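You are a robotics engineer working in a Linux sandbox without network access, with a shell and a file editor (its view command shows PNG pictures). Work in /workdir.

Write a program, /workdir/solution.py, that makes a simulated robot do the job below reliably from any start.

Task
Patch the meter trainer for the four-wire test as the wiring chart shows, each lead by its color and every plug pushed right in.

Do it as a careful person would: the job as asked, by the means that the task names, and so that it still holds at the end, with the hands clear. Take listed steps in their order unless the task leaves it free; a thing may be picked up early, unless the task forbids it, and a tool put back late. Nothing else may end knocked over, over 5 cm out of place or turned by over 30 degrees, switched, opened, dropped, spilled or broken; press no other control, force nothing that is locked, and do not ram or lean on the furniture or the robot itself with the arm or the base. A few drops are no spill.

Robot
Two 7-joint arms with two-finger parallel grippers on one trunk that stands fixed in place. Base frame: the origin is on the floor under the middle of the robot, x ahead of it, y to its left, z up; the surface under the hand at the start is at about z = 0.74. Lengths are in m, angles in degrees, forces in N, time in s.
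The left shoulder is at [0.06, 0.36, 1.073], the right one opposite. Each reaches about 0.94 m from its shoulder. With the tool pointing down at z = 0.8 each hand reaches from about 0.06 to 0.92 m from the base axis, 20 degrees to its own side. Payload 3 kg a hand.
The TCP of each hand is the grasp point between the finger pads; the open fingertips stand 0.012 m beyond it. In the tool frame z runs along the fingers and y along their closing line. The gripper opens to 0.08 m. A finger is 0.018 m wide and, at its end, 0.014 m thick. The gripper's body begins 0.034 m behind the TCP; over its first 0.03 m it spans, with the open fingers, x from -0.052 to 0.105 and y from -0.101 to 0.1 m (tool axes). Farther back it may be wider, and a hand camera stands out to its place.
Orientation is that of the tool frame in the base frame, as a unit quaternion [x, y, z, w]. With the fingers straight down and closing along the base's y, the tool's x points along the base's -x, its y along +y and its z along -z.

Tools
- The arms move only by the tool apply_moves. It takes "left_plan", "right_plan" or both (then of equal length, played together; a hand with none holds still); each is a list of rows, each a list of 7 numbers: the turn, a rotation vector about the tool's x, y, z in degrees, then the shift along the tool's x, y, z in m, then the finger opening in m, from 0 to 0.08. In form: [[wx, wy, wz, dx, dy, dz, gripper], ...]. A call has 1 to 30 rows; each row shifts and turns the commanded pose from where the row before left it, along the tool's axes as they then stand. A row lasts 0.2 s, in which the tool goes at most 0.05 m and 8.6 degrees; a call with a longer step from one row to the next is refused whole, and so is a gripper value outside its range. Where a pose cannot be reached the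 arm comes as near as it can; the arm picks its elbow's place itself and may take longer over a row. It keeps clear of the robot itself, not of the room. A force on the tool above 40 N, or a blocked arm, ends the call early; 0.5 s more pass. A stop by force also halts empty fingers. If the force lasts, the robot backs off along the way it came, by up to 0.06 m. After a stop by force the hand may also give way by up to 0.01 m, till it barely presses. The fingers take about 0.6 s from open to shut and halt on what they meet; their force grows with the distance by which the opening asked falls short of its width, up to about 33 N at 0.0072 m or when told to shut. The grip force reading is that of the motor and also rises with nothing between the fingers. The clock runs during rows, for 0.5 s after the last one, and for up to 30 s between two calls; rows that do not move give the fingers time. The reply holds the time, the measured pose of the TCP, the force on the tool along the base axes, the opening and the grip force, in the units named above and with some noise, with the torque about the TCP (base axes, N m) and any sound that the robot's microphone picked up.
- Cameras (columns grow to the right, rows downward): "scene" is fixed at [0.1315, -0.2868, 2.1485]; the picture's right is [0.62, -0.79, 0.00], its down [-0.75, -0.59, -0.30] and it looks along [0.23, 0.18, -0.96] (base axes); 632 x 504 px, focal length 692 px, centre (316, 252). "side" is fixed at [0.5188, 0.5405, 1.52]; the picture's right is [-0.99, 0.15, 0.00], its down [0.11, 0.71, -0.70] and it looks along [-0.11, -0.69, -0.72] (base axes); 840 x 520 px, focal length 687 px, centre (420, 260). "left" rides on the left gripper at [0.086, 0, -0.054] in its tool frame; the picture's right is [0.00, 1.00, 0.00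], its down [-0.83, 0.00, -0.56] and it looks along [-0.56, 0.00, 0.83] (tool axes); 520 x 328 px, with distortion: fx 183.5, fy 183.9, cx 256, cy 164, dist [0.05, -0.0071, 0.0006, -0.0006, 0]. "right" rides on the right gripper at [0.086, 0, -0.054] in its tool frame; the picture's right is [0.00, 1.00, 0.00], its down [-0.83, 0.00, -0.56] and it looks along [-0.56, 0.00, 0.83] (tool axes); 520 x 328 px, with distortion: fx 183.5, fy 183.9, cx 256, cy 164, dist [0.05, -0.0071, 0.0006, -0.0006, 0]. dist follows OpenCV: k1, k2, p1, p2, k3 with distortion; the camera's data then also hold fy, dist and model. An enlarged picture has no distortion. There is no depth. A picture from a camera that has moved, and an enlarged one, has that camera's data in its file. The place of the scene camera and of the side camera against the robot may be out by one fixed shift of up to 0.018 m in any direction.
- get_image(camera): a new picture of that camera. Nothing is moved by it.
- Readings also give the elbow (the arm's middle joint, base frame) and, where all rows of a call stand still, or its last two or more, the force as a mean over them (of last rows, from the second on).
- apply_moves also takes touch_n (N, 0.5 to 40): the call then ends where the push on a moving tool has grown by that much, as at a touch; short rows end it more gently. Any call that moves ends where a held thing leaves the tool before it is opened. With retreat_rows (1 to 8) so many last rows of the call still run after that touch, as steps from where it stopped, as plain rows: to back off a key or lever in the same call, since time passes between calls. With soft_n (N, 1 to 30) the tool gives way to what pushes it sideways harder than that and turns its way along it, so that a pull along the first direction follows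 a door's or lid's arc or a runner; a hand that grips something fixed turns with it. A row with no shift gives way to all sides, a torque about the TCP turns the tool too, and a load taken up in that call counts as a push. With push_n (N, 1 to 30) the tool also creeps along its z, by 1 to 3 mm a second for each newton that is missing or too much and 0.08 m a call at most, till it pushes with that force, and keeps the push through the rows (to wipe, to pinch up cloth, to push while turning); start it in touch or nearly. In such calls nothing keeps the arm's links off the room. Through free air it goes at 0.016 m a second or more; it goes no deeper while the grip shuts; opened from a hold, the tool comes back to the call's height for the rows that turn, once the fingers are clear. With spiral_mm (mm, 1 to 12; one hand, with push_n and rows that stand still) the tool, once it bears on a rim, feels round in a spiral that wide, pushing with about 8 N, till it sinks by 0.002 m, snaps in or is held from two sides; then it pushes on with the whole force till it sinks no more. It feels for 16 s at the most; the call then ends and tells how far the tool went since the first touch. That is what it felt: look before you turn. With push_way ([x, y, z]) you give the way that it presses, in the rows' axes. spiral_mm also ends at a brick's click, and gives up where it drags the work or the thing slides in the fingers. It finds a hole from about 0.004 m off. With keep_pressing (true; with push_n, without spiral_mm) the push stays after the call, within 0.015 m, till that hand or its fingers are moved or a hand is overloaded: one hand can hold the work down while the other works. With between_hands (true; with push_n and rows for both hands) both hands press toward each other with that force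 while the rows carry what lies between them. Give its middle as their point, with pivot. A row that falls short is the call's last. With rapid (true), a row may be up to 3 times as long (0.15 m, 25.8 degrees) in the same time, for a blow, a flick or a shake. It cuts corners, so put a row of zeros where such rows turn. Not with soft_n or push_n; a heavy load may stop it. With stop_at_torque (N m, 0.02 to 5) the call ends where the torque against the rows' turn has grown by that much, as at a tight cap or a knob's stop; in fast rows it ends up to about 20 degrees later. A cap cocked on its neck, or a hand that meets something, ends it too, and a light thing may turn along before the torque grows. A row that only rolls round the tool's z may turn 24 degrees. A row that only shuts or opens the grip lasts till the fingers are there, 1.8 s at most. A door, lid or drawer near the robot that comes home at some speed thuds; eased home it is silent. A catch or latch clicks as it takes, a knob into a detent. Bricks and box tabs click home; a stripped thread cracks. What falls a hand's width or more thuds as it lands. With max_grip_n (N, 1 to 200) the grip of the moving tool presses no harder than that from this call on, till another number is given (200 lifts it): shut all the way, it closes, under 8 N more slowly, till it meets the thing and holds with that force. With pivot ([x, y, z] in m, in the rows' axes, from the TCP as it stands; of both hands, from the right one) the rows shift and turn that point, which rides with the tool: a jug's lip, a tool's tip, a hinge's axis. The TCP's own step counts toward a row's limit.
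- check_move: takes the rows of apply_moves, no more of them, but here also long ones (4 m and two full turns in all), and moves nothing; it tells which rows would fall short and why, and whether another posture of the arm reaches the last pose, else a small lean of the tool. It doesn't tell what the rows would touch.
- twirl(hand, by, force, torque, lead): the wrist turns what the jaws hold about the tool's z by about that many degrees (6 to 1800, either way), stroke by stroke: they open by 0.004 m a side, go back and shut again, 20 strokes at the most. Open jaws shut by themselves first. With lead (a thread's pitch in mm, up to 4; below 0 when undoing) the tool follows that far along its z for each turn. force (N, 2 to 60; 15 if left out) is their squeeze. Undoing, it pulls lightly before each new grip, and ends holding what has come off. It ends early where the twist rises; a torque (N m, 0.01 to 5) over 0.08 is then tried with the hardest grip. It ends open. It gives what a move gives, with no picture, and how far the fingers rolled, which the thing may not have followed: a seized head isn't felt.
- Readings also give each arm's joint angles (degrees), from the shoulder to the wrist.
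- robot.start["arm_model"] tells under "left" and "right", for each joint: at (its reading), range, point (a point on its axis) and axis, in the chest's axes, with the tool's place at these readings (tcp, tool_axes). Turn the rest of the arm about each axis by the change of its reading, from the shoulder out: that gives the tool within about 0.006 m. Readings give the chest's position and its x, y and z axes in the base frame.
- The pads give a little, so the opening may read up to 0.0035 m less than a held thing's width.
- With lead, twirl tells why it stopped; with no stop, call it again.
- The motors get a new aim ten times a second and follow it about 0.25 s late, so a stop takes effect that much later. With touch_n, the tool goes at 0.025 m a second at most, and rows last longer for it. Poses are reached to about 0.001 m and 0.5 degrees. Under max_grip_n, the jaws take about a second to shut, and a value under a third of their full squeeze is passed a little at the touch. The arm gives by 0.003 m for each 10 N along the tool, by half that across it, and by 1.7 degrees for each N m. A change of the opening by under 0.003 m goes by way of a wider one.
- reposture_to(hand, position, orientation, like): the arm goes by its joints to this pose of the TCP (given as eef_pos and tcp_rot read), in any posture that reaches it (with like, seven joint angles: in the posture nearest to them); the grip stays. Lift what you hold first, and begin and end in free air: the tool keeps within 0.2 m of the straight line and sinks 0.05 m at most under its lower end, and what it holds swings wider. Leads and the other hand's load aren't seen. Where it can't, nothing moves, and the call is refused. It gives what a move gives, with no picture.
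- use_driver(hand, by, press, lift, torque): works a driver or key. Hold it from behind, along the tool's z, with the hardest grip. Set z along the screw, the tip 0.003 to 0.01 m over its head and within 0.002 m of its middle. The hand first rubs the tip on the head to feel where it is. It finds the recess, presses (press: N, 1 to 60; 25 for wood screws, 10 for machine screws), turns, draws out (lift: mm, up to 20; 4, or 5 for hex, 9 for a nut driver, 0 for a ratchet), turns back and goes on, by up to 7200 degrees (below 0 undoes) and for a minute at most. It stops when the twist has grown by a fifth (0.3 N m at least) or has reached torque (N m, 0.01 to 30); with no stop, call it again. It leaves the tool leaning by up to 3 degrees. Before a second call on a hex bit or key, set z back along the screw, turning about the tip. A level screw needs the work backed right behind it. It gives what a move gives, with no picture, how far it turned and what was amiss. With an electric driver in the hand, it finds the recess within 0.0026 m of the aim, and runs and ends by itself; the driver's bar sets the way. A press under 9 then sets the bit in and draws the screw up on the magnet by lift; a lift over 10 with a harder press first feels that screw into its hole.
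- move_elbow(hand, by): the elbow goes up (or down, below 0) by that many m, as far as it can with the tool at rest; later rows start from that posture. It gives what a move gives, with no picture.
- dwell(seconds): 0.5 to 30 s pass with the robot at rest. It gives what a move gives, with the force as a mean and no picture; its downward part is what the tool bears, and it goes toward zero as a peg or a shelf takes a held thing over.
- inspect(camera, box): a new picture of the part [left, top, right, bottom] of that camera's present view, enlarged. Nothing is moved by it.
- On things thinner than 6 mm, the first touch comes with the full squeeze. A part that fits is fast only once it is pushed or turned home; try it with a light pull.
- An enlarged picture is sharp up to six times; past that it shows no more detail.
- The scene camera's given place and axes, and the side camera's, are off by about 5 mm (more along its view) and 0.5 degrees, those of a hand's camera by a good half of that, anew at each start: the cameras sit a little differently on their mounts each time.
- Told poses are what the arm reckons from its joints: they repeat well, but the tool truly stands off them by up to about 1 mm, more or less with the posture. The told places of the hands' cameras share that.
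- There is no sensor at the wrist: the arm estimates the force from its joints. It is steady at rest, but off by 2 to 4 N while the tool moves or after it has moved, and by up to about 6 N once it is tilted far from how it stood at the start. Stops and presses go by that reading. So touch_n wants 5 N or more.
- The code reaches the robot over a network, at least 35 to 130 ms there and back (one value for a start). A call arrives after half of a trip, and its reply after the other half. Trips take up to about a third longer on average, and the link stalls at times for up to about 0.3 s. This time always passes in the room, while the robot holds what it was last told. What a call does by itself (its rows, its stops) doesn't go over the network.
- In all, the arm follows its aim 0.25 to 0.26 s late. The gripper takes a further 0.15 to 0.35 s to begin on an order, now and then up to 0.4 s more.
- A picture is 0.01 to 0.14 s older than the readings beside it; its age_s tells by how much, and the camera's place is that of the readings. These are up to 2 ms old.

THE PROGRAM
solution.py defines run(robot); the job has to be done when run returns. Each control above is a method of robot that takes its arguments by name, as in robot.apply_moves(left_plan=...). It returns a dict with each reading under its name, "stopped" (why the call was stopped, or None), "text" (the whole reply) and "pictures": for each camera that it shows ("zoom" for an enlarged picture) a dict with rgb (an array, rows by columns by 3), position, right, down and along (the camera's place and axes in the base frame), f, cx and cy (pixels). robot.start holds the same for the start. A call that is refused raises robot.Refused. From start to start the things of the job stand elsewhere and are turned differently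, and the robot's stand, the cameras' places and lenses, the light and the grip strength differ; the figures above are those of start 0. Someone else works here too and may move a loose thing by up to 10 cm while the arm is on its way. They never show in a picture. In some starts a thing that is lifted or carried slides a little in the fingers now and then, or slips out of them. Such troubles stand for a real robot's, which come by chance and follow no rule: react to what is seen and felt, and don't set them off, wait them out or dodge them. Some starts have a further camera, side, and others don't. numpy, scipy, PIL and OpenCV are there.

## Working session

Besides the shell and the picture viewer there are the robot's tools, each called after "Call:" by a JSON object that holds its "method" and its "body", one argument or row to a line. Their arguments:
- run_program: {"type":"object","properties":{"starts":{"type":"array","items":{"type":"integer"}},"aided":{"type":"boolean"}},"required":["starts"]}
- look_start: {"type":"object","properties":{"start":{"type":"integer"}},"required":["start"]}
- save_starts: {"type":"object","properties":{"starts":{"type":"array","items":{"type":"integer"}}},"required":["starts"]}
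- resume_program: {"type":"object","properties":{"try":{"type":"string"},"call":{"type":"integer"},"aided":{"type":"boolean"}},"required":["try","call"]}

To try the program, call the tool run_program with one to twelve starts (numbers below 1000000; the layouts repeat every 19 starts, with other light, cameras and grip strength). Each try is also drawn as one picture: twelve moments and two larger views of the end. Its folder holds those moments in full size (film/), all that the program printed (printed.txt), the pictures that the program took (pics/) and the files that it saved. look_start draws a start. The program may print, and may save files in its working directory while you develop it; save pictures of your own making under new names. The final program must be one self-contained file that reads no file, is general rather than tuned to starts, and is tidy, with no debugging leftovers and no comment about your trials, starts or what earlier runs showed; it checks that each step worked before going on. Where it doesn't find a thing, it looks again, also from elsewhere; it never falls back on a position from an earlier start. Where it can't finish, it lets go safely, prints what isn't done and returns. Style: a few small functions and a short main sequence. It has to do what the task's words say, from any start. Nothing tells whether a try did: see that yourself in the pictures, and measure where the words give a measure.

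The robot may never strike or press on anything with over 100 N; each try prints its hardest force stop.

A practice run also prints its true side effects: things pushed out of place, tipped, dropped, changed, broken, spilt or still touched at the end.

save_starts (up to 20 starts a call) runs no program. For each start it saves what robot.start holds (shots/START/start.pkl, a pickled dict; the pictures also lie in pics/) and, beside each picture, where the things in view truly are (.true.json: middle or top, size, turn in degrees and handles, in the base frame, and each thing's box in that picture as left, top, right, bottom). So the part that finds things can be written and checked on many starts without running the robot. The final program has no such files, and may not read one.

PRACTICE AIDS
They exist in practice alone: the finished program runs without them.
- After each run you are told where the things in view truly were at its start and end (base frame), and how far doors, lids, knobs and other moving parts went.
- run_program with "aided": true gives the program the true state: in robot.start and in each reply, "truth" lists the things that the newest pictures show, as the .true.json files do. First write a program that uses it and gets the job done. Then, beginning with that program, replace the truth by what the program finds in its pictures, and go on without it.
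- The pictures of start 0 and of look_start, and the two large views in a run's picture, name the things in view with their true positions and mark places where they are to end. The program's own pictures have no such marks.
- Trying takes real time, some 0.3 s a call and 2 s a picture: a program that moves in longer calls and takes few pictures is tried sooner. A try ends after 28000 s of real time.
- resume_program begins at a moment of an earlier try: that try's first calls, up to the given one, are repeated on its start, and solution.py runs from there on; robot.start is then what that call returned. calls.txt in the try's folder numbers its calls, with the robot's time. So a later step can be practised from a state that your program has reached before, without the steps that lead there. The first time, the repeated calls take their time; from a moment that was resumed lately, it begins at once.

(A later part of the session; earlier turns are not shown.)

Call:
{"method": "run_program", "body": {
  "starts": [1900,2604,3308,4012,4716,5420,6124,6828,7532,8236]
}}

```text
start 1900: the program ran to its end; ended at 515 s after 341 calls; force stops 0; side effects: none; picture: runs/037_start1900/film.png
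truly, at the start (base frame, m): black patch lead middle [0.296, -0.057, 0.742]; black banana plug middle [0.411, -0.001, 0.746], turned -78.0 degrees; black banana plug middle [0.424, -0.059, 0.746], turned -78.0 degrees; red patch lead middle [0.319, -0.266, 0.744]; red banana plug middle [0.433, -0.222, 0.746], turned -86.0 degrees; red banana plug middle [0.45, -0.276, 0.746], turned -81.0 degrees; yellow patch lead middle [0.32, 0.078, 0.742]; yellow banana plug middle [0.436, 0.131, 0.746], turned -79.0 degrees; yellow banana plug middle [0.447, 0.072, 0.746], turned -79.0 degrees; blue patch lead middle [0.422, -0.488, 0.742]; blue banana plug middle [0.519, -0.405, 0.746], turned -63.0 degrees; blue banana plug middle [0.546, -0.459, 0.746], turned -63.0 degrees; green patch lead middle [0.369, -0.175, 0.744]; green banana plug middle [0.479, -0.108, 0.746], turned -70.0 degrees; green banana plug middle [0.495, -0.165, 0.746], turned -77.0 degrees; wiring chart middle [0.85, -0.182, 0.921], turned -103.0 degrees
truly, at the end (base frame, m): black patch lead middle [0.451, -0.047, 0.759]; black banana plug middle [0.552, -0.171, 0.78], turned 110.0 degrees; black banana plug middle [0.552, 0.078, 0.78], turned -91.0 degrees; red patch lead middle [0.434, 0.01, 0.754]; red banana plug middle [0.552, 0.036, 0.78], turned -90.0 degrees; red banana plug middle [0.552, -0.021, 0.78], turned -89.0 degrees; yellow patch lead middle [0.434, -0.083, 0.757]; yellow banana plug middle [0.552, -0.064, 0.78], turned -90.0 degrees; yellow banana plug middle [0.552, -0.127, 0.78], turned -90.0 degrees; blue patch lead middle [0.447, -0.267, 0.755]; blue banana plug middle [0.552, -0.321, 0.78], turned -99.0 degrees; blue banana plug middle [0.552, -0.215, 0.78], turned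 -90.0 degrees; green patch lead middle [0.434, -0.301, 0.758]; green banana plug middle [0.552, -0.364, 0.78], turned 90.0 degrees; green banana plug middle [0.552, -0.259, 0.78], turned 90.0 degrees; feeder deck middle [0.63, 0.595, 0.759], turned -90.0 degrees
Setback: the red plug does not go into AMMETER A.

start 2604: the program ran to its end; ended at 517 s after 340 calls; force stops 0; side effects: none; picture: runs/037_start2604/film.png
truly, at the start (base frame, m): black patch lead middle [0.442, 0.007, 0.742]; black banana plug middle [0.561, 0.054, 0.746], turned -82.0 degrees; black banana plug middle [0.569, -0.006, 0.746], turned -82.0 degrees; red patch lead middle [0.408, -0.132, 0.743]; red banana plug middle [0.527, -0.179, 0.746], turned -126.0 degrees; red banana plug middle [0.492, -0.227, 0.746], turned -126.0 degrees; yellow patch lead middle [0.441, 0.216, 0.742]; yellow banana plug middle [0.558, 0.166, 0.746], turned -127.0 degrees; yellow banana plug middle [0.522, 0.118, 0.746], turned -127.0 degrees; blue patch lead middle [0.435, -0.284, 0.742]; blue banana plug middle [0.561, -0.265, 0.746], turned -95.0 degrees; blue banana plug middle [0.556, -0.324, 0.746], turned -95.0 degrees; green patch lead middle [0.379, -0.073, 0.743]; green banana plug middle [0.505, -0.05, 0.746], turned -93.0 degrees; green banana plug middle [0.501, -0.11, 0.746], turned -94.0 degrees; wiring chart middle [0.905, -0.049, 0.921], turned -79.0 degrees
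truly, at the end (base frame, m): black patch lead middle [0.505, 0.009, 0.762]; black banana plug middle [0.602, -0.121, 0.78], turned -90.0 degrees; black banana plug middle [0.602, 0.128, 0.78], turned -65.0 degrees; red patch lead middle [0.49, 0.073, 0.756]; red banana plug middle [0.602, 0.029, 0.78], turned -90.0 degrees; red banana plug middle [0.602, 0.086, 0.78], turned -90.0 degrees; yellow patch lead middle [0.486, -0.021, 0.756]; yellow banana plug middle [0.602, -0.014, 0.78], turned -90.0 degrees; yellow banana plug middle [0.602, -0.077, 0.78], turned -90.0 degrees; blue patch lead middle [0.484, -0.214, 0.755]; blue banana plug middle [0.602, -0.165, 0.78], turned -90.0 degrees; blue banana plug middle [0.602, -0.271, 0.78], turned -90.0 degrees; green patch lead middle [0.484, -0.252, 0.756]; green banana plug middle [0.602, -0.209, 0.78], turned -90.0 degrees; green banana plug middle [0.602, -0.314, 0.78], turned -90.0 degrees; feeder deck middle [0.68, 0.645, 0.759], turned -90.0 degrees
Setback: the blue plug could not be gripped cleanly.

start 3308: the program ran to its end; ended at 496 s after 321 calls; force stops 0; side effects: none; picture: runs/037_start3308/film.png
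truly, at the start (base frame, m): black patch lead middle [0.48, -0.043, 0.742]; black banana plug middle [0.601, -0.003, 0.746], turned -85.0 degrees; black banana plug middle [0.606, -0.062, 0.746], turned -85.0 degrees; red patch lead middle [0.468, -0.29, 0.744]; red banana plug middle [0.571, -0.214, 0.746], turned -67.0 degrees; red banana plug middle [0.594, -0.27, 0.746], turned -67.0 degrees; yellow patch lead middle [0.441, 0.089, 0.742]; yellow banana plug middle [0.538, 0.172, 0.746], turned -63.0 degrees; yellow banana plug middle [0.565, 0.118, 0.746], turned -63.0 degrees; blue patch lead middle [0.469, -0.303, 0.744]; blue banana plug middle [0.583, -0.357, 0.746], turned -128.0 degrees; blue banana plug middle [0.547, -0.405, 0.746], turned -133.0 degrees; green patch lead middle [0.44, -0.136, 0.742]; green banana plug middle [0.563, -0.102, 0.746], turned -88.0 degrees; green banana plug middle [0.565, -0.162, 0.746], turned -88.0 degrees
truly, at the end (base frame, m): black patch lead middle [0.547, -0.05, 0.758]; black banana plug middle [0.652, 0.078, 0.78], turned -90.0 degrees; black banana plug middle [0.652, -0.171, 0.78], turned -90.0 degrees; red patch lead middle [0.535, 0.002, 0.765]; red banana plug middle [0.652, -0.021, 0.78], turned 142.0 degrees; red banana plug middle [0.652, 0.036, 0.78], turned -90.0 degrees; yellow patch lead middle [0.534, -0.08, 0.756]; yellow banana plug middle [0.652, -0.064, 0.78], turned -90.0 degrees; yellow banana plug middle [0.652, -0.127, 0.78], turned -90.0 degrees; blue patch lead middle [0.545, -0.273, 0.761]; blue banana plug middle [0.652, -0.321, 0.78], turned 87.0 degrees; blue banana plug middle [0.652, -0.215, 0.78], turned -90.0 degrees; green patch lead middle [0.533, -0.299, 0.757]; green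 banana plug middle [0.652, -0.259, 0.78], turned -90.0 degrees; green banana plug middle [0.652, -0.364, 0.78], turned -90.0 degrees; feeder deck middle [0.73, 0.595, 0.759], turned -90.0 degrees
Setback: the green plug was lost or held up on its way.

start 4012: the program ran to its end; ended at 431 s after 299 calls; force stops 0; side effects: none; picture: runs/037_start4012/film.png
truly, at the start (base frame, m): black patch lead middle [0.447, -0.005, 0.742]; black banana plug middle [0.558, 0.058, 0.746], turned -73.0 degrees; black banana plug middle [0.575, 0.0, 0.746], turned -74.0 degrees; red patch lead middle [0.435, -0.192, 0.742]; red banana plug middle [0.555, -0.149, 0.746], turned -84.0 degrees; red banana plug middle [0.561, -0.209, 0.746], turned -84.0 degrees; yellow patch lead middle [0.396, 0.157, 0.742]; yellow banana plug middle [0.518, 0.195, 0.746], turned -86.0 degrees; yellow banana plug middle [0.522, 0.135, 0.746], turned -86.0 degrees; blue patch lead middle [0.386, -0.307, 0.742]; blue banana plug middle [0.506, -0.264, 0.746], turned -84.0 degrees; blue banana plug middle [0.513, -0.323, 0.746], turned -84.0 degrees; green patch lead middle [0.448, -0.092, 0.742]; green banana plug middle [0.569, -0.052, 0.746], turned -84.0 degrees; green banana plug middle [0.573, -0.111, 0.746], turned -87.0 degrees
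truly, at the end (base frame, m): black patch lead middle [0.551, 0.004, 0.765]; black banana plug middle [0.652, -0.121, 0.78], turned -89.0 degrees; black banana plug middle [0.652, 0.128, 0.78], turned -83.0 degrees; red patch lead middle [0.539, 0.04, 0.76]; red banana plug middle [0.652, 0.029, 0.78], turned -102.0 degrees; red banana plug middle [0.652, 0.086, 0.78], turned -90.0 degrees; yellow patch lead middle [0.533, -0.028, 0.761]; yellow banana plug middle [0.652, -0.014, 0.78], turned -90.0 degrees; yellow banana plug middle [0.652, -0.077, 0.78], turned -90.0 degrees; blue patch lead middle [0.544, -0.224, 0.762]; blue banana plug middle [0.652, -0.271, 0.78], turned 66.0 degrees; blue banana plug middle [0.652, -0.165, 0.78], turned -90.0 degrees; green patch lead middle [0.533, -0.252, 0.758]; green banana plug middle [0.652, -0.209, 0.78], turned -90.0 degrees; green banana plug middle [0.652, -0.314, 0.78], turned -90.0 degrees; feeder deck middle [0.73, 0.645, 0.759], turned -90.0 degrees

start 4716: the program ran to its end; ended at 421 s after 297 calls; force stops 0; side effects: none; picture: runs/037_start4716/film.png
truly, at the start (base frame, m): black patch lead middle [0.542, 0.013, 0.742]; black banana plug middle [0.663, 0.055, 0.746], turned -84.0 degrees; black banana plug middle [0.669, -0.005, 0.746], turned -84.0 degrees; red patch lead middle [0.507, -0.181, 0.743]; red banana plug middle [0.627, -0.136, 0.746], turned -83.0 degrees; red banana plug middle [0.634, -0.196, 0.746], turned -83.0 degrees; yellow patch lead middle [0.537, 0.207, 0.742]; yellow banana plug middle [0.66, 0.174, 0.746], turned -119.0 degrees; yellow banana plug middle [0.631, 0.121, 0.746], turned -119.0 degrees; blue patch lead middle [0.547, -0.231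, 0.743]; blue banana plug middle [0.667, -0.274, 0.746], turned -123.0 degrees; blue banana plug middle [0.634, -0.324, 0.746], turned -123.0 degrees; green patch lead middle [0.54, -0.07, 0.742]; green banana plug middle [0.664, -0.039, 0.746], turned -89.0 degrees; green banana plug middle [0.664, -0.099, 0.746], turned -89.0 degrees; wiring chart middle [0.976, -0.02, 0.921], turned -86.0 degrees
truly, at the end (base frame, m): black patch lead middle [0.603, 0.007, 0.764]; black banana plug middle [0.702, -0.121, 0.78], turned -90.0 degrees; black banana plug middle [0.702, 0.128, 0.78], turned 118.0 degrees; red patch lead middle [0.589, 0.068, 0.759]; red banana plug middle [0.702, 0.029, 0.78], turned -95.0 degrees; red banana plug middle [0.702, 0.086, 0.78], turned -90.0 degrees; yellow patch lead middle [0.584, -0.025, 0.758]; yellow banana plug middle [0.702, -0.014, 0.78], turned -90.0 degrees; yellow banana plug middle [0.702, -0.077, 0.78], turned -90.0 degrees; blue patch lead middle [0.582, -0.217, 0.758]; blue banana plug middle [0.702, -0.165, 0.78], turned -11.0 degrees; blue banana plug middle [0.702, -0.271, 0.78], turned -90.0 degrees; green patch lead middle [0.583, -0.253, 0.758]; green banana plug middle [0.702, -0.209, 0.78], turned -90.0 degrees; green banana plug middle [0.702, -0.314, 0.78], turned -90.0 degrees; feeder deck middle [0.78, 0.645, 0.759], turned -90.0 degrees

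start 5420: the program ran to its end; ended at 439 s after 303 calls; force stops 0; side effects: none; picture: runs/037_start5420/film.png
truly, at the start (base frame, m): black patch lead middle [0.436, -0.049, 0.742]; black banana plug middle [0.537, 0.028, 0.746], turned -66.0 degrees; black banana plug middle [0.561, -0.027, 0.746], turned -66.0 degrees; red patch lead middle [0.403, -0.261, 0.742]; red banana plug middle [0.511, -0.193, 0.746], turned -71.0 degrees; red banana plug middle [0.53, -0.249, 0.746], turned -71.0 degrees; yellow patch lead middle [0.408, 0.074, 0.742]; yellow banana plug middle [0.503, 0.159, 0.746], turned -62.0 degrees; yellow banana plug middle [0.532, 0.106, 0.746], turned -62.0 degrees; blue patch lead middle [0.477, -0.374, 0.742]; blue banana plug middle [0.601, -0.401, 0.746], turned -116.0 degrees; blue banana plug middle [0.575, -0.455, 0.746], turned -116.0 degrees; green patch lead middle [0.494, -0.124, 0.742]; green banana plug middle [0.616, -0.085, 0.746], turned -86.0 degrees; green banana plug middle [0.619, -0.145, 0.746], turned -86.0 degrees; wiring chart middle [0.944, -0.087, 0.921], turned -79.0 degrees
truly, at the end (base frame, m): black patch lead middle [0.549, -0.048, 0.754]; black banana plug middle [0.652, 0.078, 0.78], turned -90.0 degrees; black banana plug middle [0.652, -0.171, 0.78], turned -90.0 degrees; red patch lead middle [0.538, 0.016, 0.759]; red banana plug middle [0.652, -0.021, 0.779], turned 134.0 degrees; red banana plug middle [0.652, 0.036, 0.78], turned -90.0 degrees; yellow patch lead middle [0.539, -0.102, 0.759]; yellow banana plug middle [0.652, -0.127, 0.78], turned -90.0 degrees; yellow banana plug middle [0.652, -0.064, 0.78], turned 73.0 degrees; blue patch lead middle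 [0.544, -0.275, 0.762]; blue banana plug middle [0.652, -0.321, 0.78], turned 136.0 degrees; blue banana plug middle [0.652, -0.215, 0.78], turned -90.0 degrees; green patch lead middle [0.533, -0.3, 0.758]; green banana plug middle [0.652, -0.259, 0.78], turned -90.0 degrees; green banana plug middle [0.652, -0.364, 0.78], turned -90.0 degrees; feeder deck middle [0.73, 0.595, 0.759], turned -90.0 degrees

start 6124: the program ran to its end; ended at 716 s after 445 calls; force stops 0; side effects: none; picture: runs/037_start6124/film.png
truly, at the start (base frame, m): black patch lead middle [0.343, -0.024, 0.744]; black banana plug middle [0.444, 0.06, 0.746], turned -66.0 degrees; black banana plug middle [0.463, 0.001, 0.746], turned -60.0 degrees; red patch lead middle [0.359, -0.268, 0.743]; red banana plug middle [0.467, -0.193, 0.746], turned -64.0 degrees; red banana plug middle [0.478, -0.245, 0.746], turned -67.0 degrees; yellow patch lead middle [0.368, 0.216, 0.742]; yellow banana plug middle [0.493, 0.241, 0.746], turned -93.0 degrees; yellow banana plug middle [0.49, 0.181, 0.746], turned -93.0 degrees; blue patch lead middle [0.37, -0.344, 0.743]; blue banana plug middle [0.494, -0.321, 0.746], turned -90.0 degrees; blue banana plug middle [0.493, -0.38, 0.746], turned -92.0 degrees; green patch lead middle [0.348, -0.092, 0.742]; green banana plug middle [0.473, -0.079, 0.746], turned -91.0 degrees; green banana plug middle [0.468, -0.138, 0.746], turned -98.0 degrees; wiring chart middle [0.83, -0.074, 0.921], turned -95.0 degrees
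truly, at the end (base frame, m): black patch lead middle [0.453, 0.005, 0.759]; black banana plug middle [0.552, -0.121, 0.78], turned -90.0 degrees; black banana plug middle [0.552, 0.128, 0.78], turned 87.0 degrees; red patch lead middle [0.439, 0.065, 0.757]; red banana plug middle [0.552, 0.029, 0.78], turned -90.0 degrees; red banana plug middle [0.552, 0.086, 0.78], turned -90.0 degrees; yellow patch lead middle [0.436, -0.067, 0.76]; yellow banana plug middle [0.551, -0.014, 0.78], turned -16.0 degrees; yellow banana plug middle [0.552, -0.077, 0.78], turned -90.0 degrees; blue patch lead middle [0.435, -0.214, 0.753]; blue banana plug middle [0.552, -0.165, 0.78], turned -51.0 degrees; blue banana plug middle [0.552, -0.271, 0.78], turned -90.0 degrees; green patch lead middle [0.443, -0.26, 0.763]; green banana plug middle [0.552, -0.314, 0.78], turned -154.0 degrees; green banana plug middle [0.552, -0.209, 0.78], turned -90.0 degrees; feeder deck middle [0.63, 0.645, 0.759], turned -90.0 degrees
Setback: the green plug could not be gripped cleanly.
Setback: the yellow plug was lost or held up on its way.
Setback: the yellow plug could not be gripped cleanly.
Setback: the yellow plug is no longer seen between the fingers.
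Setback: the yellow plug could not be gripped cleanly.

start 6828: the program ran to its end; ended at 455 s after 309 calls; force stops 0; side effects: none; picture: runs/037_start6828/film.png
truly, at the start (base frame, m): black patch lead middle [0.569, 0.17, 0.742]; black banana plug middle [0.696, 0.185, 0.746], turned -97.0 degrees; black banana plug middle [0.689, 0.126, 0.746], turned -97.0 degrees; red patch lead middle [0.545, -0.159, 0.742]; red banana plug middle [0.652, -0.09, 0.746], turned -71.0 degrees; red banana plug middle [0.672, -0.147, 0.746], turned -71.0 degrees; yellow patch lead middle [0.563, 0.299, 0.742]; yellow banana plug middle [0.686, 0.331, 0.746], turned -89.0 degrees; yellow banana plug middle [0.687, 0.271, 0.746], turned -89.0 degrees; blue patch lead middle [0.51, -0.277, 0.742]; blue banana plug middle [0.6, -0.188, 0.746], turned -59.0 degrees; blue banana plug middle [0.631, -0.239, 0.746], turned -59.0 degrees; green patch lead middle [0.562, 0.025, 0.742]; green banana plug middle [0.69, 0.023, 0.746], turned -104.0 degrees; green banana plug middle [0.675, -0.035, 0.746], turned -104.0 degrees
truly, at the end (base frame, m): black patch lead middle [0.647, 0.101, 0.756]; black banana plug middle [0.752, 0.228, 0.78], turned -90.0 degrees; black banana plug middle [0.752, -0.021, 0.78], turned -89.0 degrees; red patch lead middle [0.631, 0.163, 0.758]; red banana plug middle [0.752, 0.186, 0.78], turned -90.0 degrees; red banana plug middle [0.752, 0.129, 0.78], turned -90.0 degrees; yellow patch lead middle [0.633, 0.069, 0.756]; yellow banana plug middle [0.752, 0.086, 0.78], turned -90.0 degrees; yellow banana plug middle [0.752, 0.023, 0.78], turned -89.0 degrees; blue patch lead middle [0.644, -0.122, 0.761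]; blue banana plug middle [0.752, -0.171, 0.78], turned 35.0 degrees; blue banana plug middle [0.752, -0.065, 0.78], turned -90.0 degrees; green patch lead middle [0.633, -0.148, 0.758]; green banana plug middle [0.752, -0.109, 0.78], turned -90.0 degrees; green banana plug middle [0.752, -0.214, 0.78], turned -89.0 degrees
Setback: neither arm reaches.

start 7532: the program ran to its end; ended at 454 s after 302 calls; force stops 0; side effects: none; picture: runs/037_start7532/film.png
truly, at the start (base frame, m): black patch lead middle [0.414, 0.114, 0.742]; black banana plug middle [0.538, 0.146, 0.746], turned -89.0 degrees; black banana plug middle [0.538, 0.086, 0.746], turned -89.0 degrees; red patch lead middle [0.375, -0.029, 0.743]; red banana plug middle [0.497, 0.007, 0.746], turned -88.0 degrees; red banana plug middle [0.5, -0.054, 0.746], turned -87.0 degrees; yellow patch lead middle [0.428, 0.324, 0.742]; yellow banana plug middle [0.548, 0.283, 0.746], turned -123.0 degrees; yellow banana plug middle [0.516, 0.232, 0.746], turned -123.0 degrees; blue patch lead middle [0.427, -0.241, 0.742]; blue banana plug middle [0.526, -0.162, 0.746], turned -65.0 degrees; blue banana plug middle [0.552, -0.216, 0.746], turned -65.0 degrees; green patch lead middle [0.452, 0.027, 0.742]; green banana plug middle [0.588, 0.053, 0.746], turned -92.0 degrees; green banana plug middle [0.562, -0.007, 0.746], turned -84.0 degrees
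truly, at the end (base frame, m): black patch lead middle [0.553, 0.1, 0.762]; black banana plug middle [0.652, -0.021, 0.78], turned -104.0 degrees; black banana plug middle [0.652, 0.228, 0.78], turned -90.0 degrees; red patch lead middle [0.543, 0.176, 0.757]; red banana plug middle [0.652, 0.129, 0.78], turned -90.0 degrees; red banana plug middle [0.652, 0.186, 0.78], turned -90.0 degrees; yellow patch lead middle [0.532, 0.057, 0.758]; yellow banana plug middle [0.652, 0.086, 0.78], turned -90.0 degrees; yellow banana plug middle [0.652, 0.023, 0.78], turned -90.0 degrees; blue patch lead middle [0.546, -0.121, 0.758]; blue banana plug middle [0.652, -0.171, 0.78], turned -90.0 degrees; blue banana plug middle [0.652, -0.065, 0.78], turned 81.0 degrees; green patch lead middle [0.533, -0.153, 0.757]; green banana plug middle [0.652, -0.109, 0.78], turned -90.0 degrees; green banana plug middle [0.652, -0.214, 0.78], turned -90.0 degrees; feeder deck middle [0.73, 0.745, 0.759], turned -90.0 degrees

start 8236: the program ran to its end; ended at 468 s after 327 calls; force stops 0; side effects: none; picture: runs/037_start8236/film.png
truly, at the start (base frame, m): black patch lead middle [0.529, 0.057, 0.742]; black banana plug middle [0.652, 0.087, 0.746], turned -90.0 degrees; black banana plug middle [0.653, 0.027, 0.746], turned -90.0 degrees; red patch lead middle [0.483, -0.037, 0.742]; red banana plug middle [0.607, -0.06, 0.746], turned -108.0 degrees; red banana plug middle [0.585, -0.115, 0.746], turned -114.0 degrees; yellow patch lead middle [0.54, 0.232, 0.742]; yellow banana plug middle [0.663, 0.201, 0.746], turned -118.0 degrees; yellow banana plug middle [0.635, 0.148, 0.746], turned -118.0 degrees; blue patch lead middle [0.543, -0.222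, 0.742]; blue banana plug middle [0.667, -0.192, 0.746], turned -90.0 degrees; blue banana plug middle [0.667, -0.252, 0.746], turned -90.0 degrees; green patch lead middle [0.518, 0.027, 0.744]; green banana plug middle [0.642, 0.055, 0.746], turned -90.0 degrees; green banana plug middle [0.641, -0.005, 0.746], turned -91.0 degrees
truly, at the end (base frame, m): black patch lead middle [0.603, 0.105, 0.77]; black banana plug middle [0.702, -0.021, 0.78], turned 130.0 degrees; black banana plug middle [0.702, 0.228, 0.78], turned -90.0 degrees; red patch lead middle [0.582, 0.155, 0.756]; red banana plug middle [0.702, 0.186, 0.78], turned -90.0 degrees; red banana plug middle [0.702, 0.129, 0.78], turned -90.0 degrees; yellow patch lead middle [0.588, 0.06, 0.761]; yellow banana plug middle [0.702, 0.023, 0.78], turned -158.0 degrees; yellow banana plug middle [0.702, 0.086, 0.78], turned -90.0 degrees; blue patch lead middle [0.598, -0.132, 0.756]; blue banana plug middle [0.702, -0.171, 0.78], turned -179.0 degrees; blue banana plug middle [0.702, -0.065, 0.78], turned -90.0 degrees; green patch lead middle [0.591, -0.16, 0.764]; green banana plug middle [0.702, -0.214, 0.78], turned -178.0 degrees; green banana plug middle [0.702, -0.109, 0.78], turned -90.0 degrees
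Setback: the green plug could not be gripped cleanly.
Setback: the red plug could not be gripped cleanly.
```

View /workdir/runs/037_start6124/film.png

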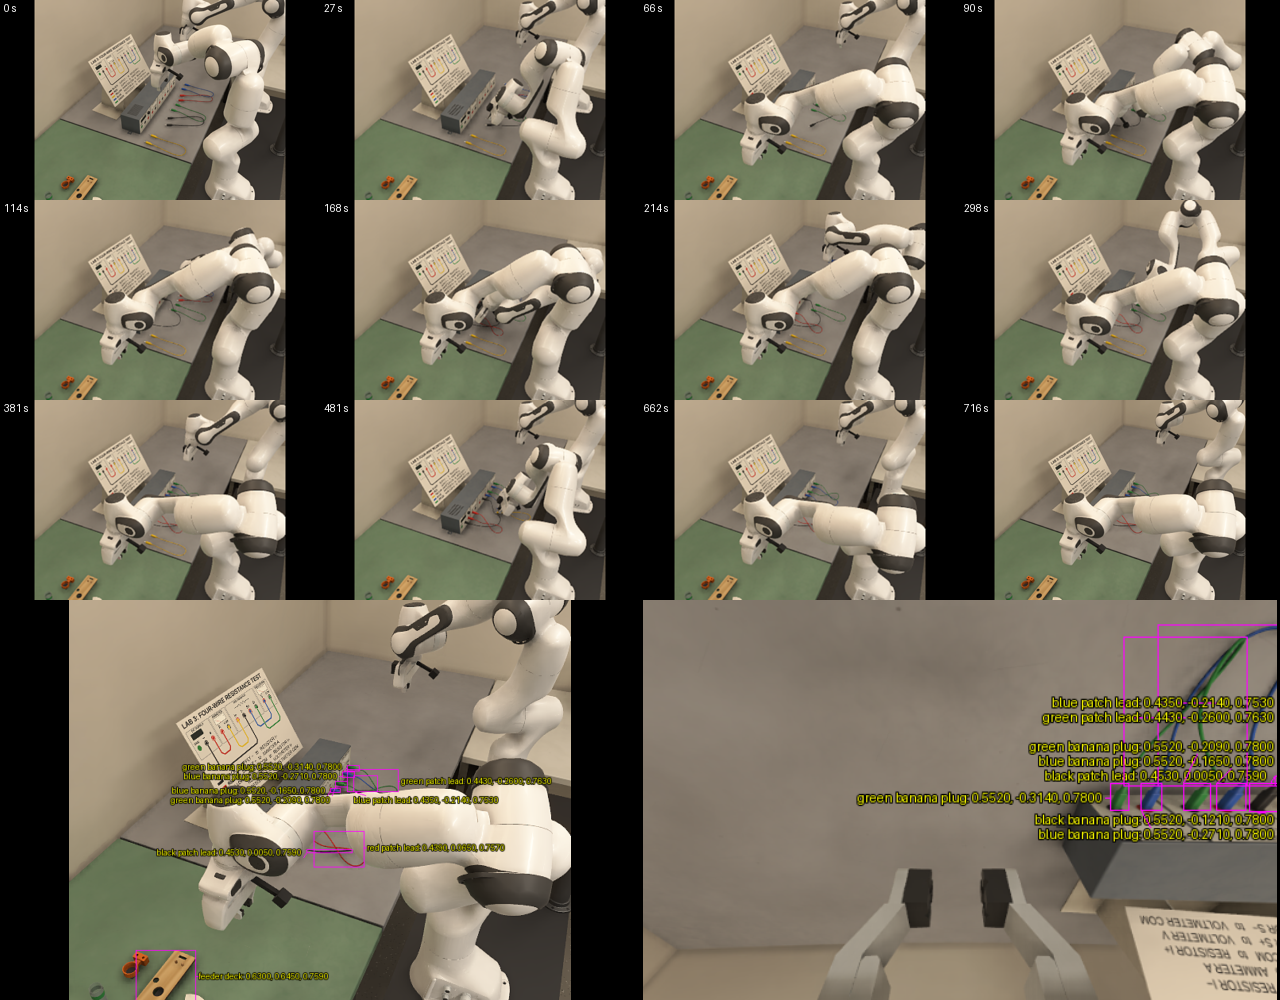

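Call:
{"method": "run_program", "body": {
  "starts": [8940,9644,10348,11052,11756,12460,13164,13868,14572]
}}

```text
start 8940: the program ran to its end; ended at 471 s after 318 calls; force stops 0; side effects: none; picture: runs/038_start8940/film.png
truly, at the start (base frame, m): black patch lead middle [0.5, -0.057, 0.743]; black banana plug middle [0.599, 0.03, 0.746], turned -61.0 degrees; black banana plug middle [0.62, -0.026, 0.746], turned -62.0 degrees; red patch lead middle [0.523, -0.316, 0.742]; red banana plug middle [0.631, -0.249, 0.746], turned -72.0 degrees; red banana plug middle [0.65, -0.307, 0.746], turned -72.0 degrees; yellow patch lead middle [0.534, 0.179, 0.742]; yellow banana plug middle [0.655, 0.138, 0.746], turned -123.0 degrees; yellow banana plug middle [0.623, 0.087, 0.746], turned -123.0 degrees; blue patch lead middle [0.557, -0.485, 0.742]; blue banana plug middle [0.644, -0.392, 0.746], turned -57.0 degrees; blue banana plug middle [0.677, -0.442, 0.746], turned -57.0 degrees; green patch lead middle [0.49, -0.138, 0.743]; green banana plug middle [0.597, -0.078, 0.746], turned -75.0 degrees; green banana plug middle [0.622, -0.128, 0.746], turned -74.0 degrees
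truly, at the end (base frame, m): black patch lead middle [0.599, -0.046, 0.754]; black banana plug middle [0.702, 0.079, 0.78], turned -91.0 degrees; black banana plug middle [0.702, -0.171, 0.78], turned -90.0 degrees; red patch lead middle [0.589, 0.019, 0.756]; red banana plug middle [0.702, -0.021, 0.78], turned -90.0 degrees; red banana plug middle [0.702, 0.036, 0.78], turned -90.0 degrees; yellow patch lead middle [0.593, -0.117, 0.76]; yellow banana plug middle [0.702, -0.127, 0.78], turned -90.0 degrees; yellow banana plug middle [0.702, -0.064, 0.78], turned 142.0 degrees; blue patch lead middle [0.584, -0.26, 0.754]; blue banana plug middle [0.702, -0.215, 0.78], turned -90.0 degrees; blue banana plug middle [0.702, -0.321, 0.78], turned -90.0 degrees; green patch lead middle [0.591, -0.305, 0.764]; green banana plug middle [0.702, -0.259, 0.78], turned 90.0 degrees; green banana plug middle [0.702, -0.364, 0.78], turned -65.0 degrees; feeder deck middle [0.78, 0.595, 0.759], turned -90.0 degrees
Setback: the yellow plug is no longer seen between the fingers.

start 9644: the program ran to its end; ended at 534 s after 338 calls; force stops 0; side effects: none; picture: runs/038_start9644/film.png
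truly, at the start (base frame, m): black patch lead middle [0.447, 0.128, 0.743]; black banana plug middle [0.579, 0.139, 0.746], turned -100.0 degrees; black banana plug middle [0.559, 0.075, 0.746], turned -95.0 degrees; red patch lead middle [0.551, -0.15, 0.742]; red banana plug middle [0.643, -0.066, 0.746], turned -56.0 degrees; red banana plug middle [0.677, -0.116, 0.746], turned -56.0 degrees; yellow patch lead middle [0.475, 0.227, 0.742]; yellow banana plug middle [0.583, 0.294, 0.746], turned -71.0 degrees; yellow banana plug middle [0.603, 0.237, 0.746], turned -71.0 degrees; blue patch lead middle [0.474, -0.29, 0.742]; blue banana plug middle [0.57, -0.206, 0.746], turned -63.0 degrees; blue banana plug middle [0.598, -0.259, 0.746], turned -63.0 degrees; green patch lead middle [0.521, 0.07, 0.742]; green banana plug middle [0.638, 0.103, 0.746], turned -94.0 degrees; green banana plug middle [0.65, 0.043, 0.746], turned -89.0 degrees
truly, at the end (base frame, m): black patch lead middle [0.604, 0.103, 0.764]; black banana plug middle [0.702, -0.021, 0.78], turned -90.0 degrees; black banana plug middle [0.702, 0.228, 0.78], turned -56.0 degrees; red patch lead middle [0.588, 0.16, 0.759]; red banana plug middle [0.702, 0.129, 0.78], turned -90.0 degrees; red banana plug middle [0.702, 0.186, 0.78], turned -90.0 degrees; yellow patch lead middle [0.588, 0.07, 0.763]; yellow banana plug middle [0.702, 0.023, 0.78], turned -132.0 degrees; yellow banana plug middle [0.702, 0.086, 0.78], turned -90.0 degrees; blue patch lead middle [0.595, -0.121, 0.759]; blue banana plug middle [0.702, -0.171, 0.78], turned -90.0 degrees; blue banana plug middle [0.702, -0.065, 0.78], turned -19.0 degrees; green patch lead middle [0.591, -0.167, 0.765]; green banana plug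 middle [0.702, -0.214, 0.78], turned 109.0 degrees; green banana plug middle [0.702, -0.109, 0.78], turned -90.0 degrees
Setback: neither arm reaches.
Setback: the yellow plug has tipped in the fingers.

start 10348: the program ran to its end; ended at 540 s after 337 calls; force stops 0; side effects: none; picture: runs/038_start10348/film.png
truly, at the start (base frame, m): black patch lead middle [0.311, 0.004, 0.743]; black banana plug middle [0.422, 0.066, 0.746], turned -74.0 degrees; black banana plug middle [0.438, 0.009, 0.746], turned -76.0 degrees; red patch lead middle [0.327, -0.176, 0.742]; red banana plug middle [0.454, -0.187, 0.746], turned -109.0 degrees; red banana plug middle [0.435, -0.243, 0.746], turned -109.0 degrees; yellow patch lead middle [0.327, 0.219, 0.742]; yellow banana plug middle [0.454, 0.232, 0.746], turned -98.0 degrees; yellow banana plug middle [0.446, 0.172, 0.746], turned -98.0 degrees; blue patch lead middle [0.342, -0.267, 0.742]; blue banana plug middle [0.467, -0.289, 0.746], turned -114.0 degrees; blue banana plug middle [0.443, -0.344, 0.746], turned -114.0 degrees; green patch lead middle [0.374, -0.052, 0.743]; green banana plug middle [0.502, -0.056, 0.746], turned -104.0 degrees; green banana plug middle [0.486, -0.113, 0.746], turned -105.0 degrees; wiring chart middle [0.841, -0.019, 0.921], turned -101.0 degrees
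truly, at the end (base frame, m): black patch lead middle [0.45, 0.003, 0.754]; black banana plug middle [0.552, 0.128, 0.78], turned -91.0 degrees; black banana plug middle [0.552, -0.121, 0.78], turned -90.0 degrees; red patch lead middle [0.439, 0.064, 0.759]; red banana plug middle [0.552, 0.029, 0.78], turned -135.0 degrees; red banana plug middle [0.552, 0.086, 0.78], turned -90.0 degrees; yellow patch lead middle [0.442, -0.063, 0.756]; yellow banana plug middle [0.552, -0.077, 0.78], turned -151.0 degrees; yellow banana plug middle [0.552, -0.014, 0.78], turned -90.0 degrees; blue patch lead middle [0.445, -0.22, 0.761]; blue banana plug middle [0.552, -0.271, 0.78], turned 92.0 degrees; blue banana plug middle [0.552, -0.165, 0.78], turned -90.0 degrees; green patch lead middle [0.445, -0.26, 0.757]; green banana plug middle [0.552, -0.209, 0.78], turned 90.0 degrees; green banana plug middle [0.552, -0.314, 0.78], turned 90.0 degrees; feeder deck middle [0.63, 0.645, 0.759], turned -90.0 degrees
Setback: the yellow plug has tipped in the fingers.

start 11052: the program ran to its end; ended at 538 s after 359 calls; force stops 1, the hardest at 40 N; side effects: none; picture: runs/038_start11052/film.png
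truly, at the start (base frame, m): black patch lead middle [0.413, 0.003, 0.742]; black banana plug middle [0.534, 0.042, 0.746], turned -85.0 degrees; black banana plug middle [0.538, -0.017, 0.746], turned -85.0 degrees; red patch lead middle [0.394, -0.246, 0.742]; red banana plug middle [0.508, -0.188, 0.746], turned -77.0 degrees; red banana plug middle [0.522, -0.247, 0.746], turned -77.0 degrees; yellow patch lead middle [0.431, 0.187, 0.742]; yellow banana plug middle [0.559, 0.182, 0.746], turned -106.0 degrees; yellow banana plug middle [0.542, 0.124, 0.746], turned -106.0 degrees; blue patch lead middle [0.407, -0.355, 0.742]; blue banana plug middle [0.528, -0.316, 0.746], turned -86.0 degrees; blue banana plug middle [0.533, -0.376, 0.746], turned -86.0 degrees; green patch lead middle [0.371, -0.106, 0.742]; green banana plug middle [0.495, -0.077, 0.746], turned -90.0 degrees; green banana plug middle [0.495, -0.137, 0.746], turned -90.0 degrees
truly, at the end (base frame, m): black patch lead middle [0.497, -0.051, 0.762]; black banana plug middle [0.602, 0.078, 0.78], turned -90.0 degrees; black banana plug middle [0.602, -0.171, 0.78], turned -89.0 degrees; red patch lead middle [0.491, -0.013, 0.756]; red banana plug middle [0.602, -0.021, 0.78], turned -90.0 degrees; red banana plug middle [0.602, 0.036, 0.78], turned -90.0 degrees; yellow patch lead middle [0.483, -0.082, 0.758]; yellow banana plug middle [0.602, -0.064, 0.78], turned -90.0 degrees; yellow banana plug middle [0.602, -0.127, 0.78], turned -90.0 degrees; blue patch lead middle [0.485, -0.28, 0.755]; blue banana plug middle [0.602, -0.215, 0.78], turned -90.0 degrees; blue banana plug middle [0.602, -0.321, 0.78], turned -90.0 degrees; green patch lead middle [0.485, -0.304, 0.756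]; green banana plug middle [0.602, -0.259, 0.78], turned 92.0 degrees; green banana plug middle [0.602, -0.364, 0.78], turned -90.0 degrees; feeder deck middle [0.68, 0.595, 0.759], turned -90.0 degrees
Setback: the red plug could not be gripped cleanly.
Setback: the green plug was lost or held up on its way.

start 11756: the program ran to its end; ended at 439 s after 304 calls; force stops 0; side effects: none; picture: runs/038_start11756/film.png
truly, at the start (base frame, m): black patch lead middle [0.521, 0.114, 0.742]; black banana plug middle [0.647, 0.099, 0.746], turned -110.0 degrees; black banana plug middle [0.626, 0.043, 0.746], turned -110.0 degrees; red patch lead middle [0.504, -0.168, 0.742]; red banana plug middle [0.603, -0.087, 0.746], turned -64.0 degrees; red banana plug middle [0.629, -0.141, 0.746], turned -64.0 degrees; yellow patch lead middle [0.54, 0.202, 0.742]; yellow banana plug middle [0.665, 0.228, 0.746], turned -92.0 degrees; yellow banana plug middle [0.663, 0.168, 0.746], turned -92.0 degrees; blue patch lead middle [0.577, -0.272, 0.742]; blue banana plug middle [0.698, -0.232, 0.746], turned -85.0 degrees; blue banana plug middle [0.703, -0.292, 0.746], turned -85.0 degrees; green patch lead middle [0.587, -0.037, 0.742]; green banana plug middle [0.697, 0.028, 0.746], turned -73.0 degrees; green banana plug middle [0.714, -0.03, 0.746], turned -73.0 degrees
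truly, at the end (base frame, m): black patch lead middle [0.648, 0.051, 0.755]; black banana plug middle [0.752, 0.178, 0.78], turned -89.0 degrees; black banana plug middle [0.752, -0.071, 0.78], turned -90.0 degrees; red patch lead middle [0.638, 0.116, 0.76]; red banana plug middle [0.752, 0.079, 0.78], turned 149.0 degrees; red banana plug middle [0.752, 0.136, 0.78], turned -90.0 degrees; yellow patch lead middle [0.638, -0.002, 0.76]; yellow banana plug middle [0.752, -0.027, 0.78], turned -90.0 degrees; yellow banana plug middle [0.752, 0.036, 0.78], turned 31.0 degrees; blue patch lead middle [0.633, -0.175, 0.756]; blue banana plug middle [0.752, -0.115, 0.78], turned -90.0 degrees; blue banana plug middle [0.752, -0.221, 0.78], turned -90.0 degrees; green patch lead middle [0.633, -0.205, 0.758]; green banana plug middle [0.752, -0.159, 0.78], turned -90.0 degrees; green banana plug middle [0.752, -0.264, 0.78], turned -90.0 degrees

start 12460: the program ran to its end; ended at 502 s after 331 calls; force stops 0; side effects: none; picture: runs/038_start12460/film.png
truly, at the start (base frame, m): black patch lead middle [0.432, 0.159, 0.742]; black banana plug middle [0.553, 0.121, 0.746], turned -121.0 degrees; black banana plug middle [0.522, 0.069, 0.746], turned -121.0 degrees; red patch lead middle [0.45, -0.145, 0.743]; red banana plug middle [0.567, -0.092, 0.746], turned -76.0 degrees; red banana plug middle [0.576, -0.149, 0.746], turned -82.0 degrees; yellow patch lead middle [0.457, 0.284, 0.742]; yellow banana plug middle [0.583, 0.272, 0.746], turned -109.0 degrees; yellow banana plug middle [0.564, 0.216, 0.746], turned -109.0 degrees; blue patch lead middle [0.375, -0.204, 0.743]; blue banana plug middle [0.494, -0.227, 0.746],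 turned -116.0 degrees; blue banana plug middle [0.481, -0.285, 0.746], turned -117.0 degrees; green patch lead middle [0.428, -0.042, 0.742]; green banana plug middle [0.543, 0.013, 0.746], turned -78.0 degrees; green banana plug middle [0.555, -0.046, 0.746], turned -78.0 degrees
truly, at the end (base frame, m): black patch lead middle [0.547, 0.051, 0.757]; black banana plug middle [0.652, 0.178, 0.78], turned -90.0 degrees; black banana plug middle [0.652, -0.071, 0.78], turned -89.0 degrees; red patch lead middle [0.538, 0.097, 0.758]; red banana plug middle [0.652, 0.079, 0.78], turned -90.0 degrees; red banana plug middle [0.652, 0.136, 0.78], turned -90.0 degrees; yellow patch lead middle [0.533, 0.018, 0.758]; yellow banana plug middle [0.652, 0.036, 0.78], turned -90.0 degrees; yellow banana plug middle [0.652, -0.027, 0.78], turned -90.0 degrees; blue patch lead middle [0.545, -0.17, 0.76]; blue banana plug middle [0.652, -0.115, 0.78], turned 90.0 degrees; blue banana plug middle [0.652, -0.221, 0.78], turned 54.0 degrees; green patch lead middle [0.533, -0.197, 0.757]; green banana plug middle [0.652, -0.159, 0.78], turned -90.0 degrees; green banana plug middle [0.652, -0.264, 0.78], turned -90.0 degrees; feeder deck middle [0.73, 0.695, 0.759], turned -90.0 degrees
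Setback: the red plug could not be gripped cleanly.

start 13164: the program ran to its end; ended at 864 s after 606 calls; force stops 0; side effects: none; picture: runs/038_start13164/film.png
truly, at the start (base frame, m): black patch lead middle [0.406, 0.08, 0.745]; black banana plug middle [0.533, 0.069, 0.746], turned -108.0 degrees; black banana plug middle [0.513, 0.012, 0.746], turned -109.0 degrees; red patch lead middle [0.427, -0.239, 0.742]; red banana plug middle [0.539, -0.177, 0.746], turned -75.0 degrees; red banana plug middle [0.555, -0.235, 0.746], turned -75.0 degrees; yellow patch lead middle [0.474, 0.102, 0.742]; yellow banana plug middle [0.57, 0.189, 0.746], turned -63.0 degrees; yellow banana plug middle [0.595, 0.133, 0.746], turned -60.0 degrees; blue patch lead middle [0.495, -0.376, 0.742]; blue banana plug middle [0.611, -0.323, 0.746], turned -79.0 degrees; blue banana plug middle [0.623, -0.382, 0.746], turned -79.0 degrees; green patch lead middle [0.468, 0.008, 0.743]; green banana plug middle [0.591, 0.007, 0.746], turned -101.0 degrees; green banana plug middle [0.585, -0.049, 0.746], turned -106.0 degrees
truly, at the end (base frame, m): black patch lead middle [0.565, -0.007, 0.774]; black banana plug middle [0.652, -0.121, 0.78], turned 90.0 degrees; black banana plug middle [0.652, 0.129, 0.78], turned -91.0 degrees; red patch lead middle [0.553, 0.044, 0.766]; red banana plug middle [0.652, 0.029, 0.78], turned -91.0 degrees; red banana plug middle [0.652, 0.086, 0.78], turned -163.0 degrees; yellow patch lead middle [0.538, -0.052, 0.761]; yellow banana plug middle [0.652, -0.077, 0.78], turned -90.0 degrees; yellow banana plug middle [0.652, -0.014, 0.78], turned -8.0 degrees; blue patch lead middle [0.535, -0.209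, 0.753]; blue banana plug middle [0.652, -0.165, 0.78], turned -90.0 degrees; blue banana plug middle [0.652, -0.271, 0.78], turned -90.0 degrees; green patch lead middle [0.543, -0.257, 0.761]; green banana plug middle [0.652, -0.314, 0.78], turned -164.0 degrees; green banana plug middle [0.652, -0.209, 0.78], turned -90.0 degrees; feeder deck middle [0.73, 0.645, 0.759], turned -90.0 degrees
Setback: the black plug does not go into SUPPLY -.
Setback: the red plug could not be gripped cleanly.
Setback: the red plug does not go into SUPPLY +.
Setback: the red plug could not be gripped cleanly.
Setback: the red plug is not seen from close by.
Setback: the red plug lies too much askew.
Setback: the red cable could not be drawn out.
Setback: the red plug lies too much askew.
Setback: the red plug lies too much askew.
Setback: the red plug could not be gripped cleanly.

start 13868: the program ran to its end; ended at 821 s after 487 calls; force stops 0; side effects: none; picture: runs/038_start13868/film.png
truly, at the start (base frame, m): black patch lead middle [0.439, 0.181, 0.742]; black banana plug middle [0.561, 0.146, 0.746], turned -119.0 degrees; black banana plug middle [0.531, 0.094, 0.746], turned -119.0 degrees; red patch lead middle [0.377, -0.17, 0.742]; red banana plug middle [0.483, -0.099, 0.746], turned -70.0 degrees; red banana plug middle [0.504, -0.156, 0.746], turned -70.0 degrees; yellow patch lead middle [0.342, 0.226, 0.743]; yellow banana plug middle [0.468, 0.228, 0.746], turned -104.0 degrees; yellow banana plug middle [0.458, 0.17, 0.746], turned -105.0 degrees; blue patch lead middle [0.439, -0.257, 0.742]; blue banana plug middle [0.557, -0.209, 0.746], turned -82.0 degrees; blue banana plug middle [0.566, -0.269, 0.746], turned -82.0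 degrees; green patch lead middle [0.401, 0.043, 0.742]; green banana plug middle [0.521, 0.001, 0.746], turned -123.0 degrees; green banana plug middle [0.489, -0.049, 0.746], turned -123.0 degrees
truly, at the end (base frame, m): black patch lead middle [0.5, 0.051, 0.754]; black banana plug middle [0.602, 0.178, 0.78], turned -90.0 degrees; black banana plug middle [0.602, -0.071, 0.78], turned -90.0 degrees; red patch lead middle [0.49, 0.119, 0.755]; red banana plug middle [0.602, 0.079, 0.78], turned -90.0 degrees; red banana plug middle [0.602, 0.136, 0.78], turned -90.0 degrees; yellow patch lead middle [0.486, 0.025, 0.756]; yellow banana plug middle [0.602, -0.027, 0.78], turned -96.0 degrees; yellow banana plug middle [0.602, 0.036, 0.78], turned 90.0 degrees; blue patch lead middle [0.493, -0.171, 0.763]; blue banana plug middle [0.602, -0.221, 0.78], turned -98.0 degrees; blue banana plug middle [0.602, -0.115, 0.78], turned -90.0 degrees; green patch lead middle [0.492, -0.213, 0.763]; green banana plug middle [0.602, -0.264, 0.78], turned -94.0 degrees; green banana plug middle [0.602, -0.159, 0.78], turned -90.0 degrees; feeder deck middle [0.68, 0.695, 0.759], turned -90.0 degrees
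Setback: the yellow plug was lost or held up on its way.
Setback: the yellow plug is no longer seen between the fingers.
Setback: the green plug could not be gripped cleanly.
Setback: the yellow plug could not be gripped cleanly.
Setback: the green plug could not be gripped cleanly.
Setback: the yellow plug does not go into RESISTOR I+.
Setback: the yellow plug could not be gripped cleanly.

start 14572: the program ran to its end; ended at 492 s after 336 calls; force stops 0; side effects: none; picture: runs/038_start14572/film.png
truly, at the start (base frame, m): black patch lead middle [0.5, 0.139, 0.742]; black banana plug middle [0.608, 0.208, 0.746], turned -71.0 degrees; black banana plug middle [0.627, 0.151, 0.746], turned -71.0 degrees; red patch lead middle [0.508, -0.083, 0.743]; red banana plug middle [0.634, -0.055, 0.746], turned -89.0 degrees; red banana plug middle [0.627, -0.1, 0.746], turned -83.0 degrees; yellow patch lead middle [0.506, 0.348, 0.742]; yellow banana plug middle [0.631, 0.322, 0.746], turned -116.0 degrees; yellow banana plug middle [0.605, 0.267, 0.746], turned -116.0 degrees; blue patch lead middle [0.536, -0.165, 0.743]; blue banana plug middle [0.664, -0.141, 0.746], turned -94.0 degrees; blue banana plug middle [0.654, -0.213, 0.746], turned -93.0 degrees; green patch lead middle [0.518, 0.013, 0.743]; green banana plug middle [0.646, 0.043, 0.746], turned -81.0 degrees; green banana plug middle [0.637, -0.016, 0.746], turned -95.0 degrees
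truly, at the end (base frame, m): black patch lead middle [0.598, 0.103, 0.754]; black banana plug middle [0.702, 0.228, 0.78], turned -90.0 degrees; black banana plug middle [0.702, -0.02, 0.78], turned -91.0 degrees; red patch lead middle [0.587, 0.158, 0.761]; red banana plug middle [0.702, 0.129, 0.78], turned 103.0 degrees; red banana plug middle [0.702, 0.186, 0.78], turned -90.0 degrees; yellow patch lead middle [0.591, 0.039, 0.756]; yellow banana plug middle [0.702, 0.023, 0.78], turned -90.0 degrees; yellow banana plug middle [0.702, 0.086, 0.78], turned -90.0 degrees; blue patch lead middle [0.582, -0.117, 0.758]; blue banana plug middle [0.702, -0.065, 0.78], turned -63.0 degrees; blue banana plug middle [0.702, -0.171, 0.78], turned -90.0 degrees; green patch lead middle [0.584, -0.15, 0.757]; green banana plug middle [0.702, -0.109, 0.78], turned -90.0 degrees; green banana plug middle [0.702, -0.214, 0.78], turned -90.0 degrees
Setback: the yellow plug could not be gripped cleanly.
```

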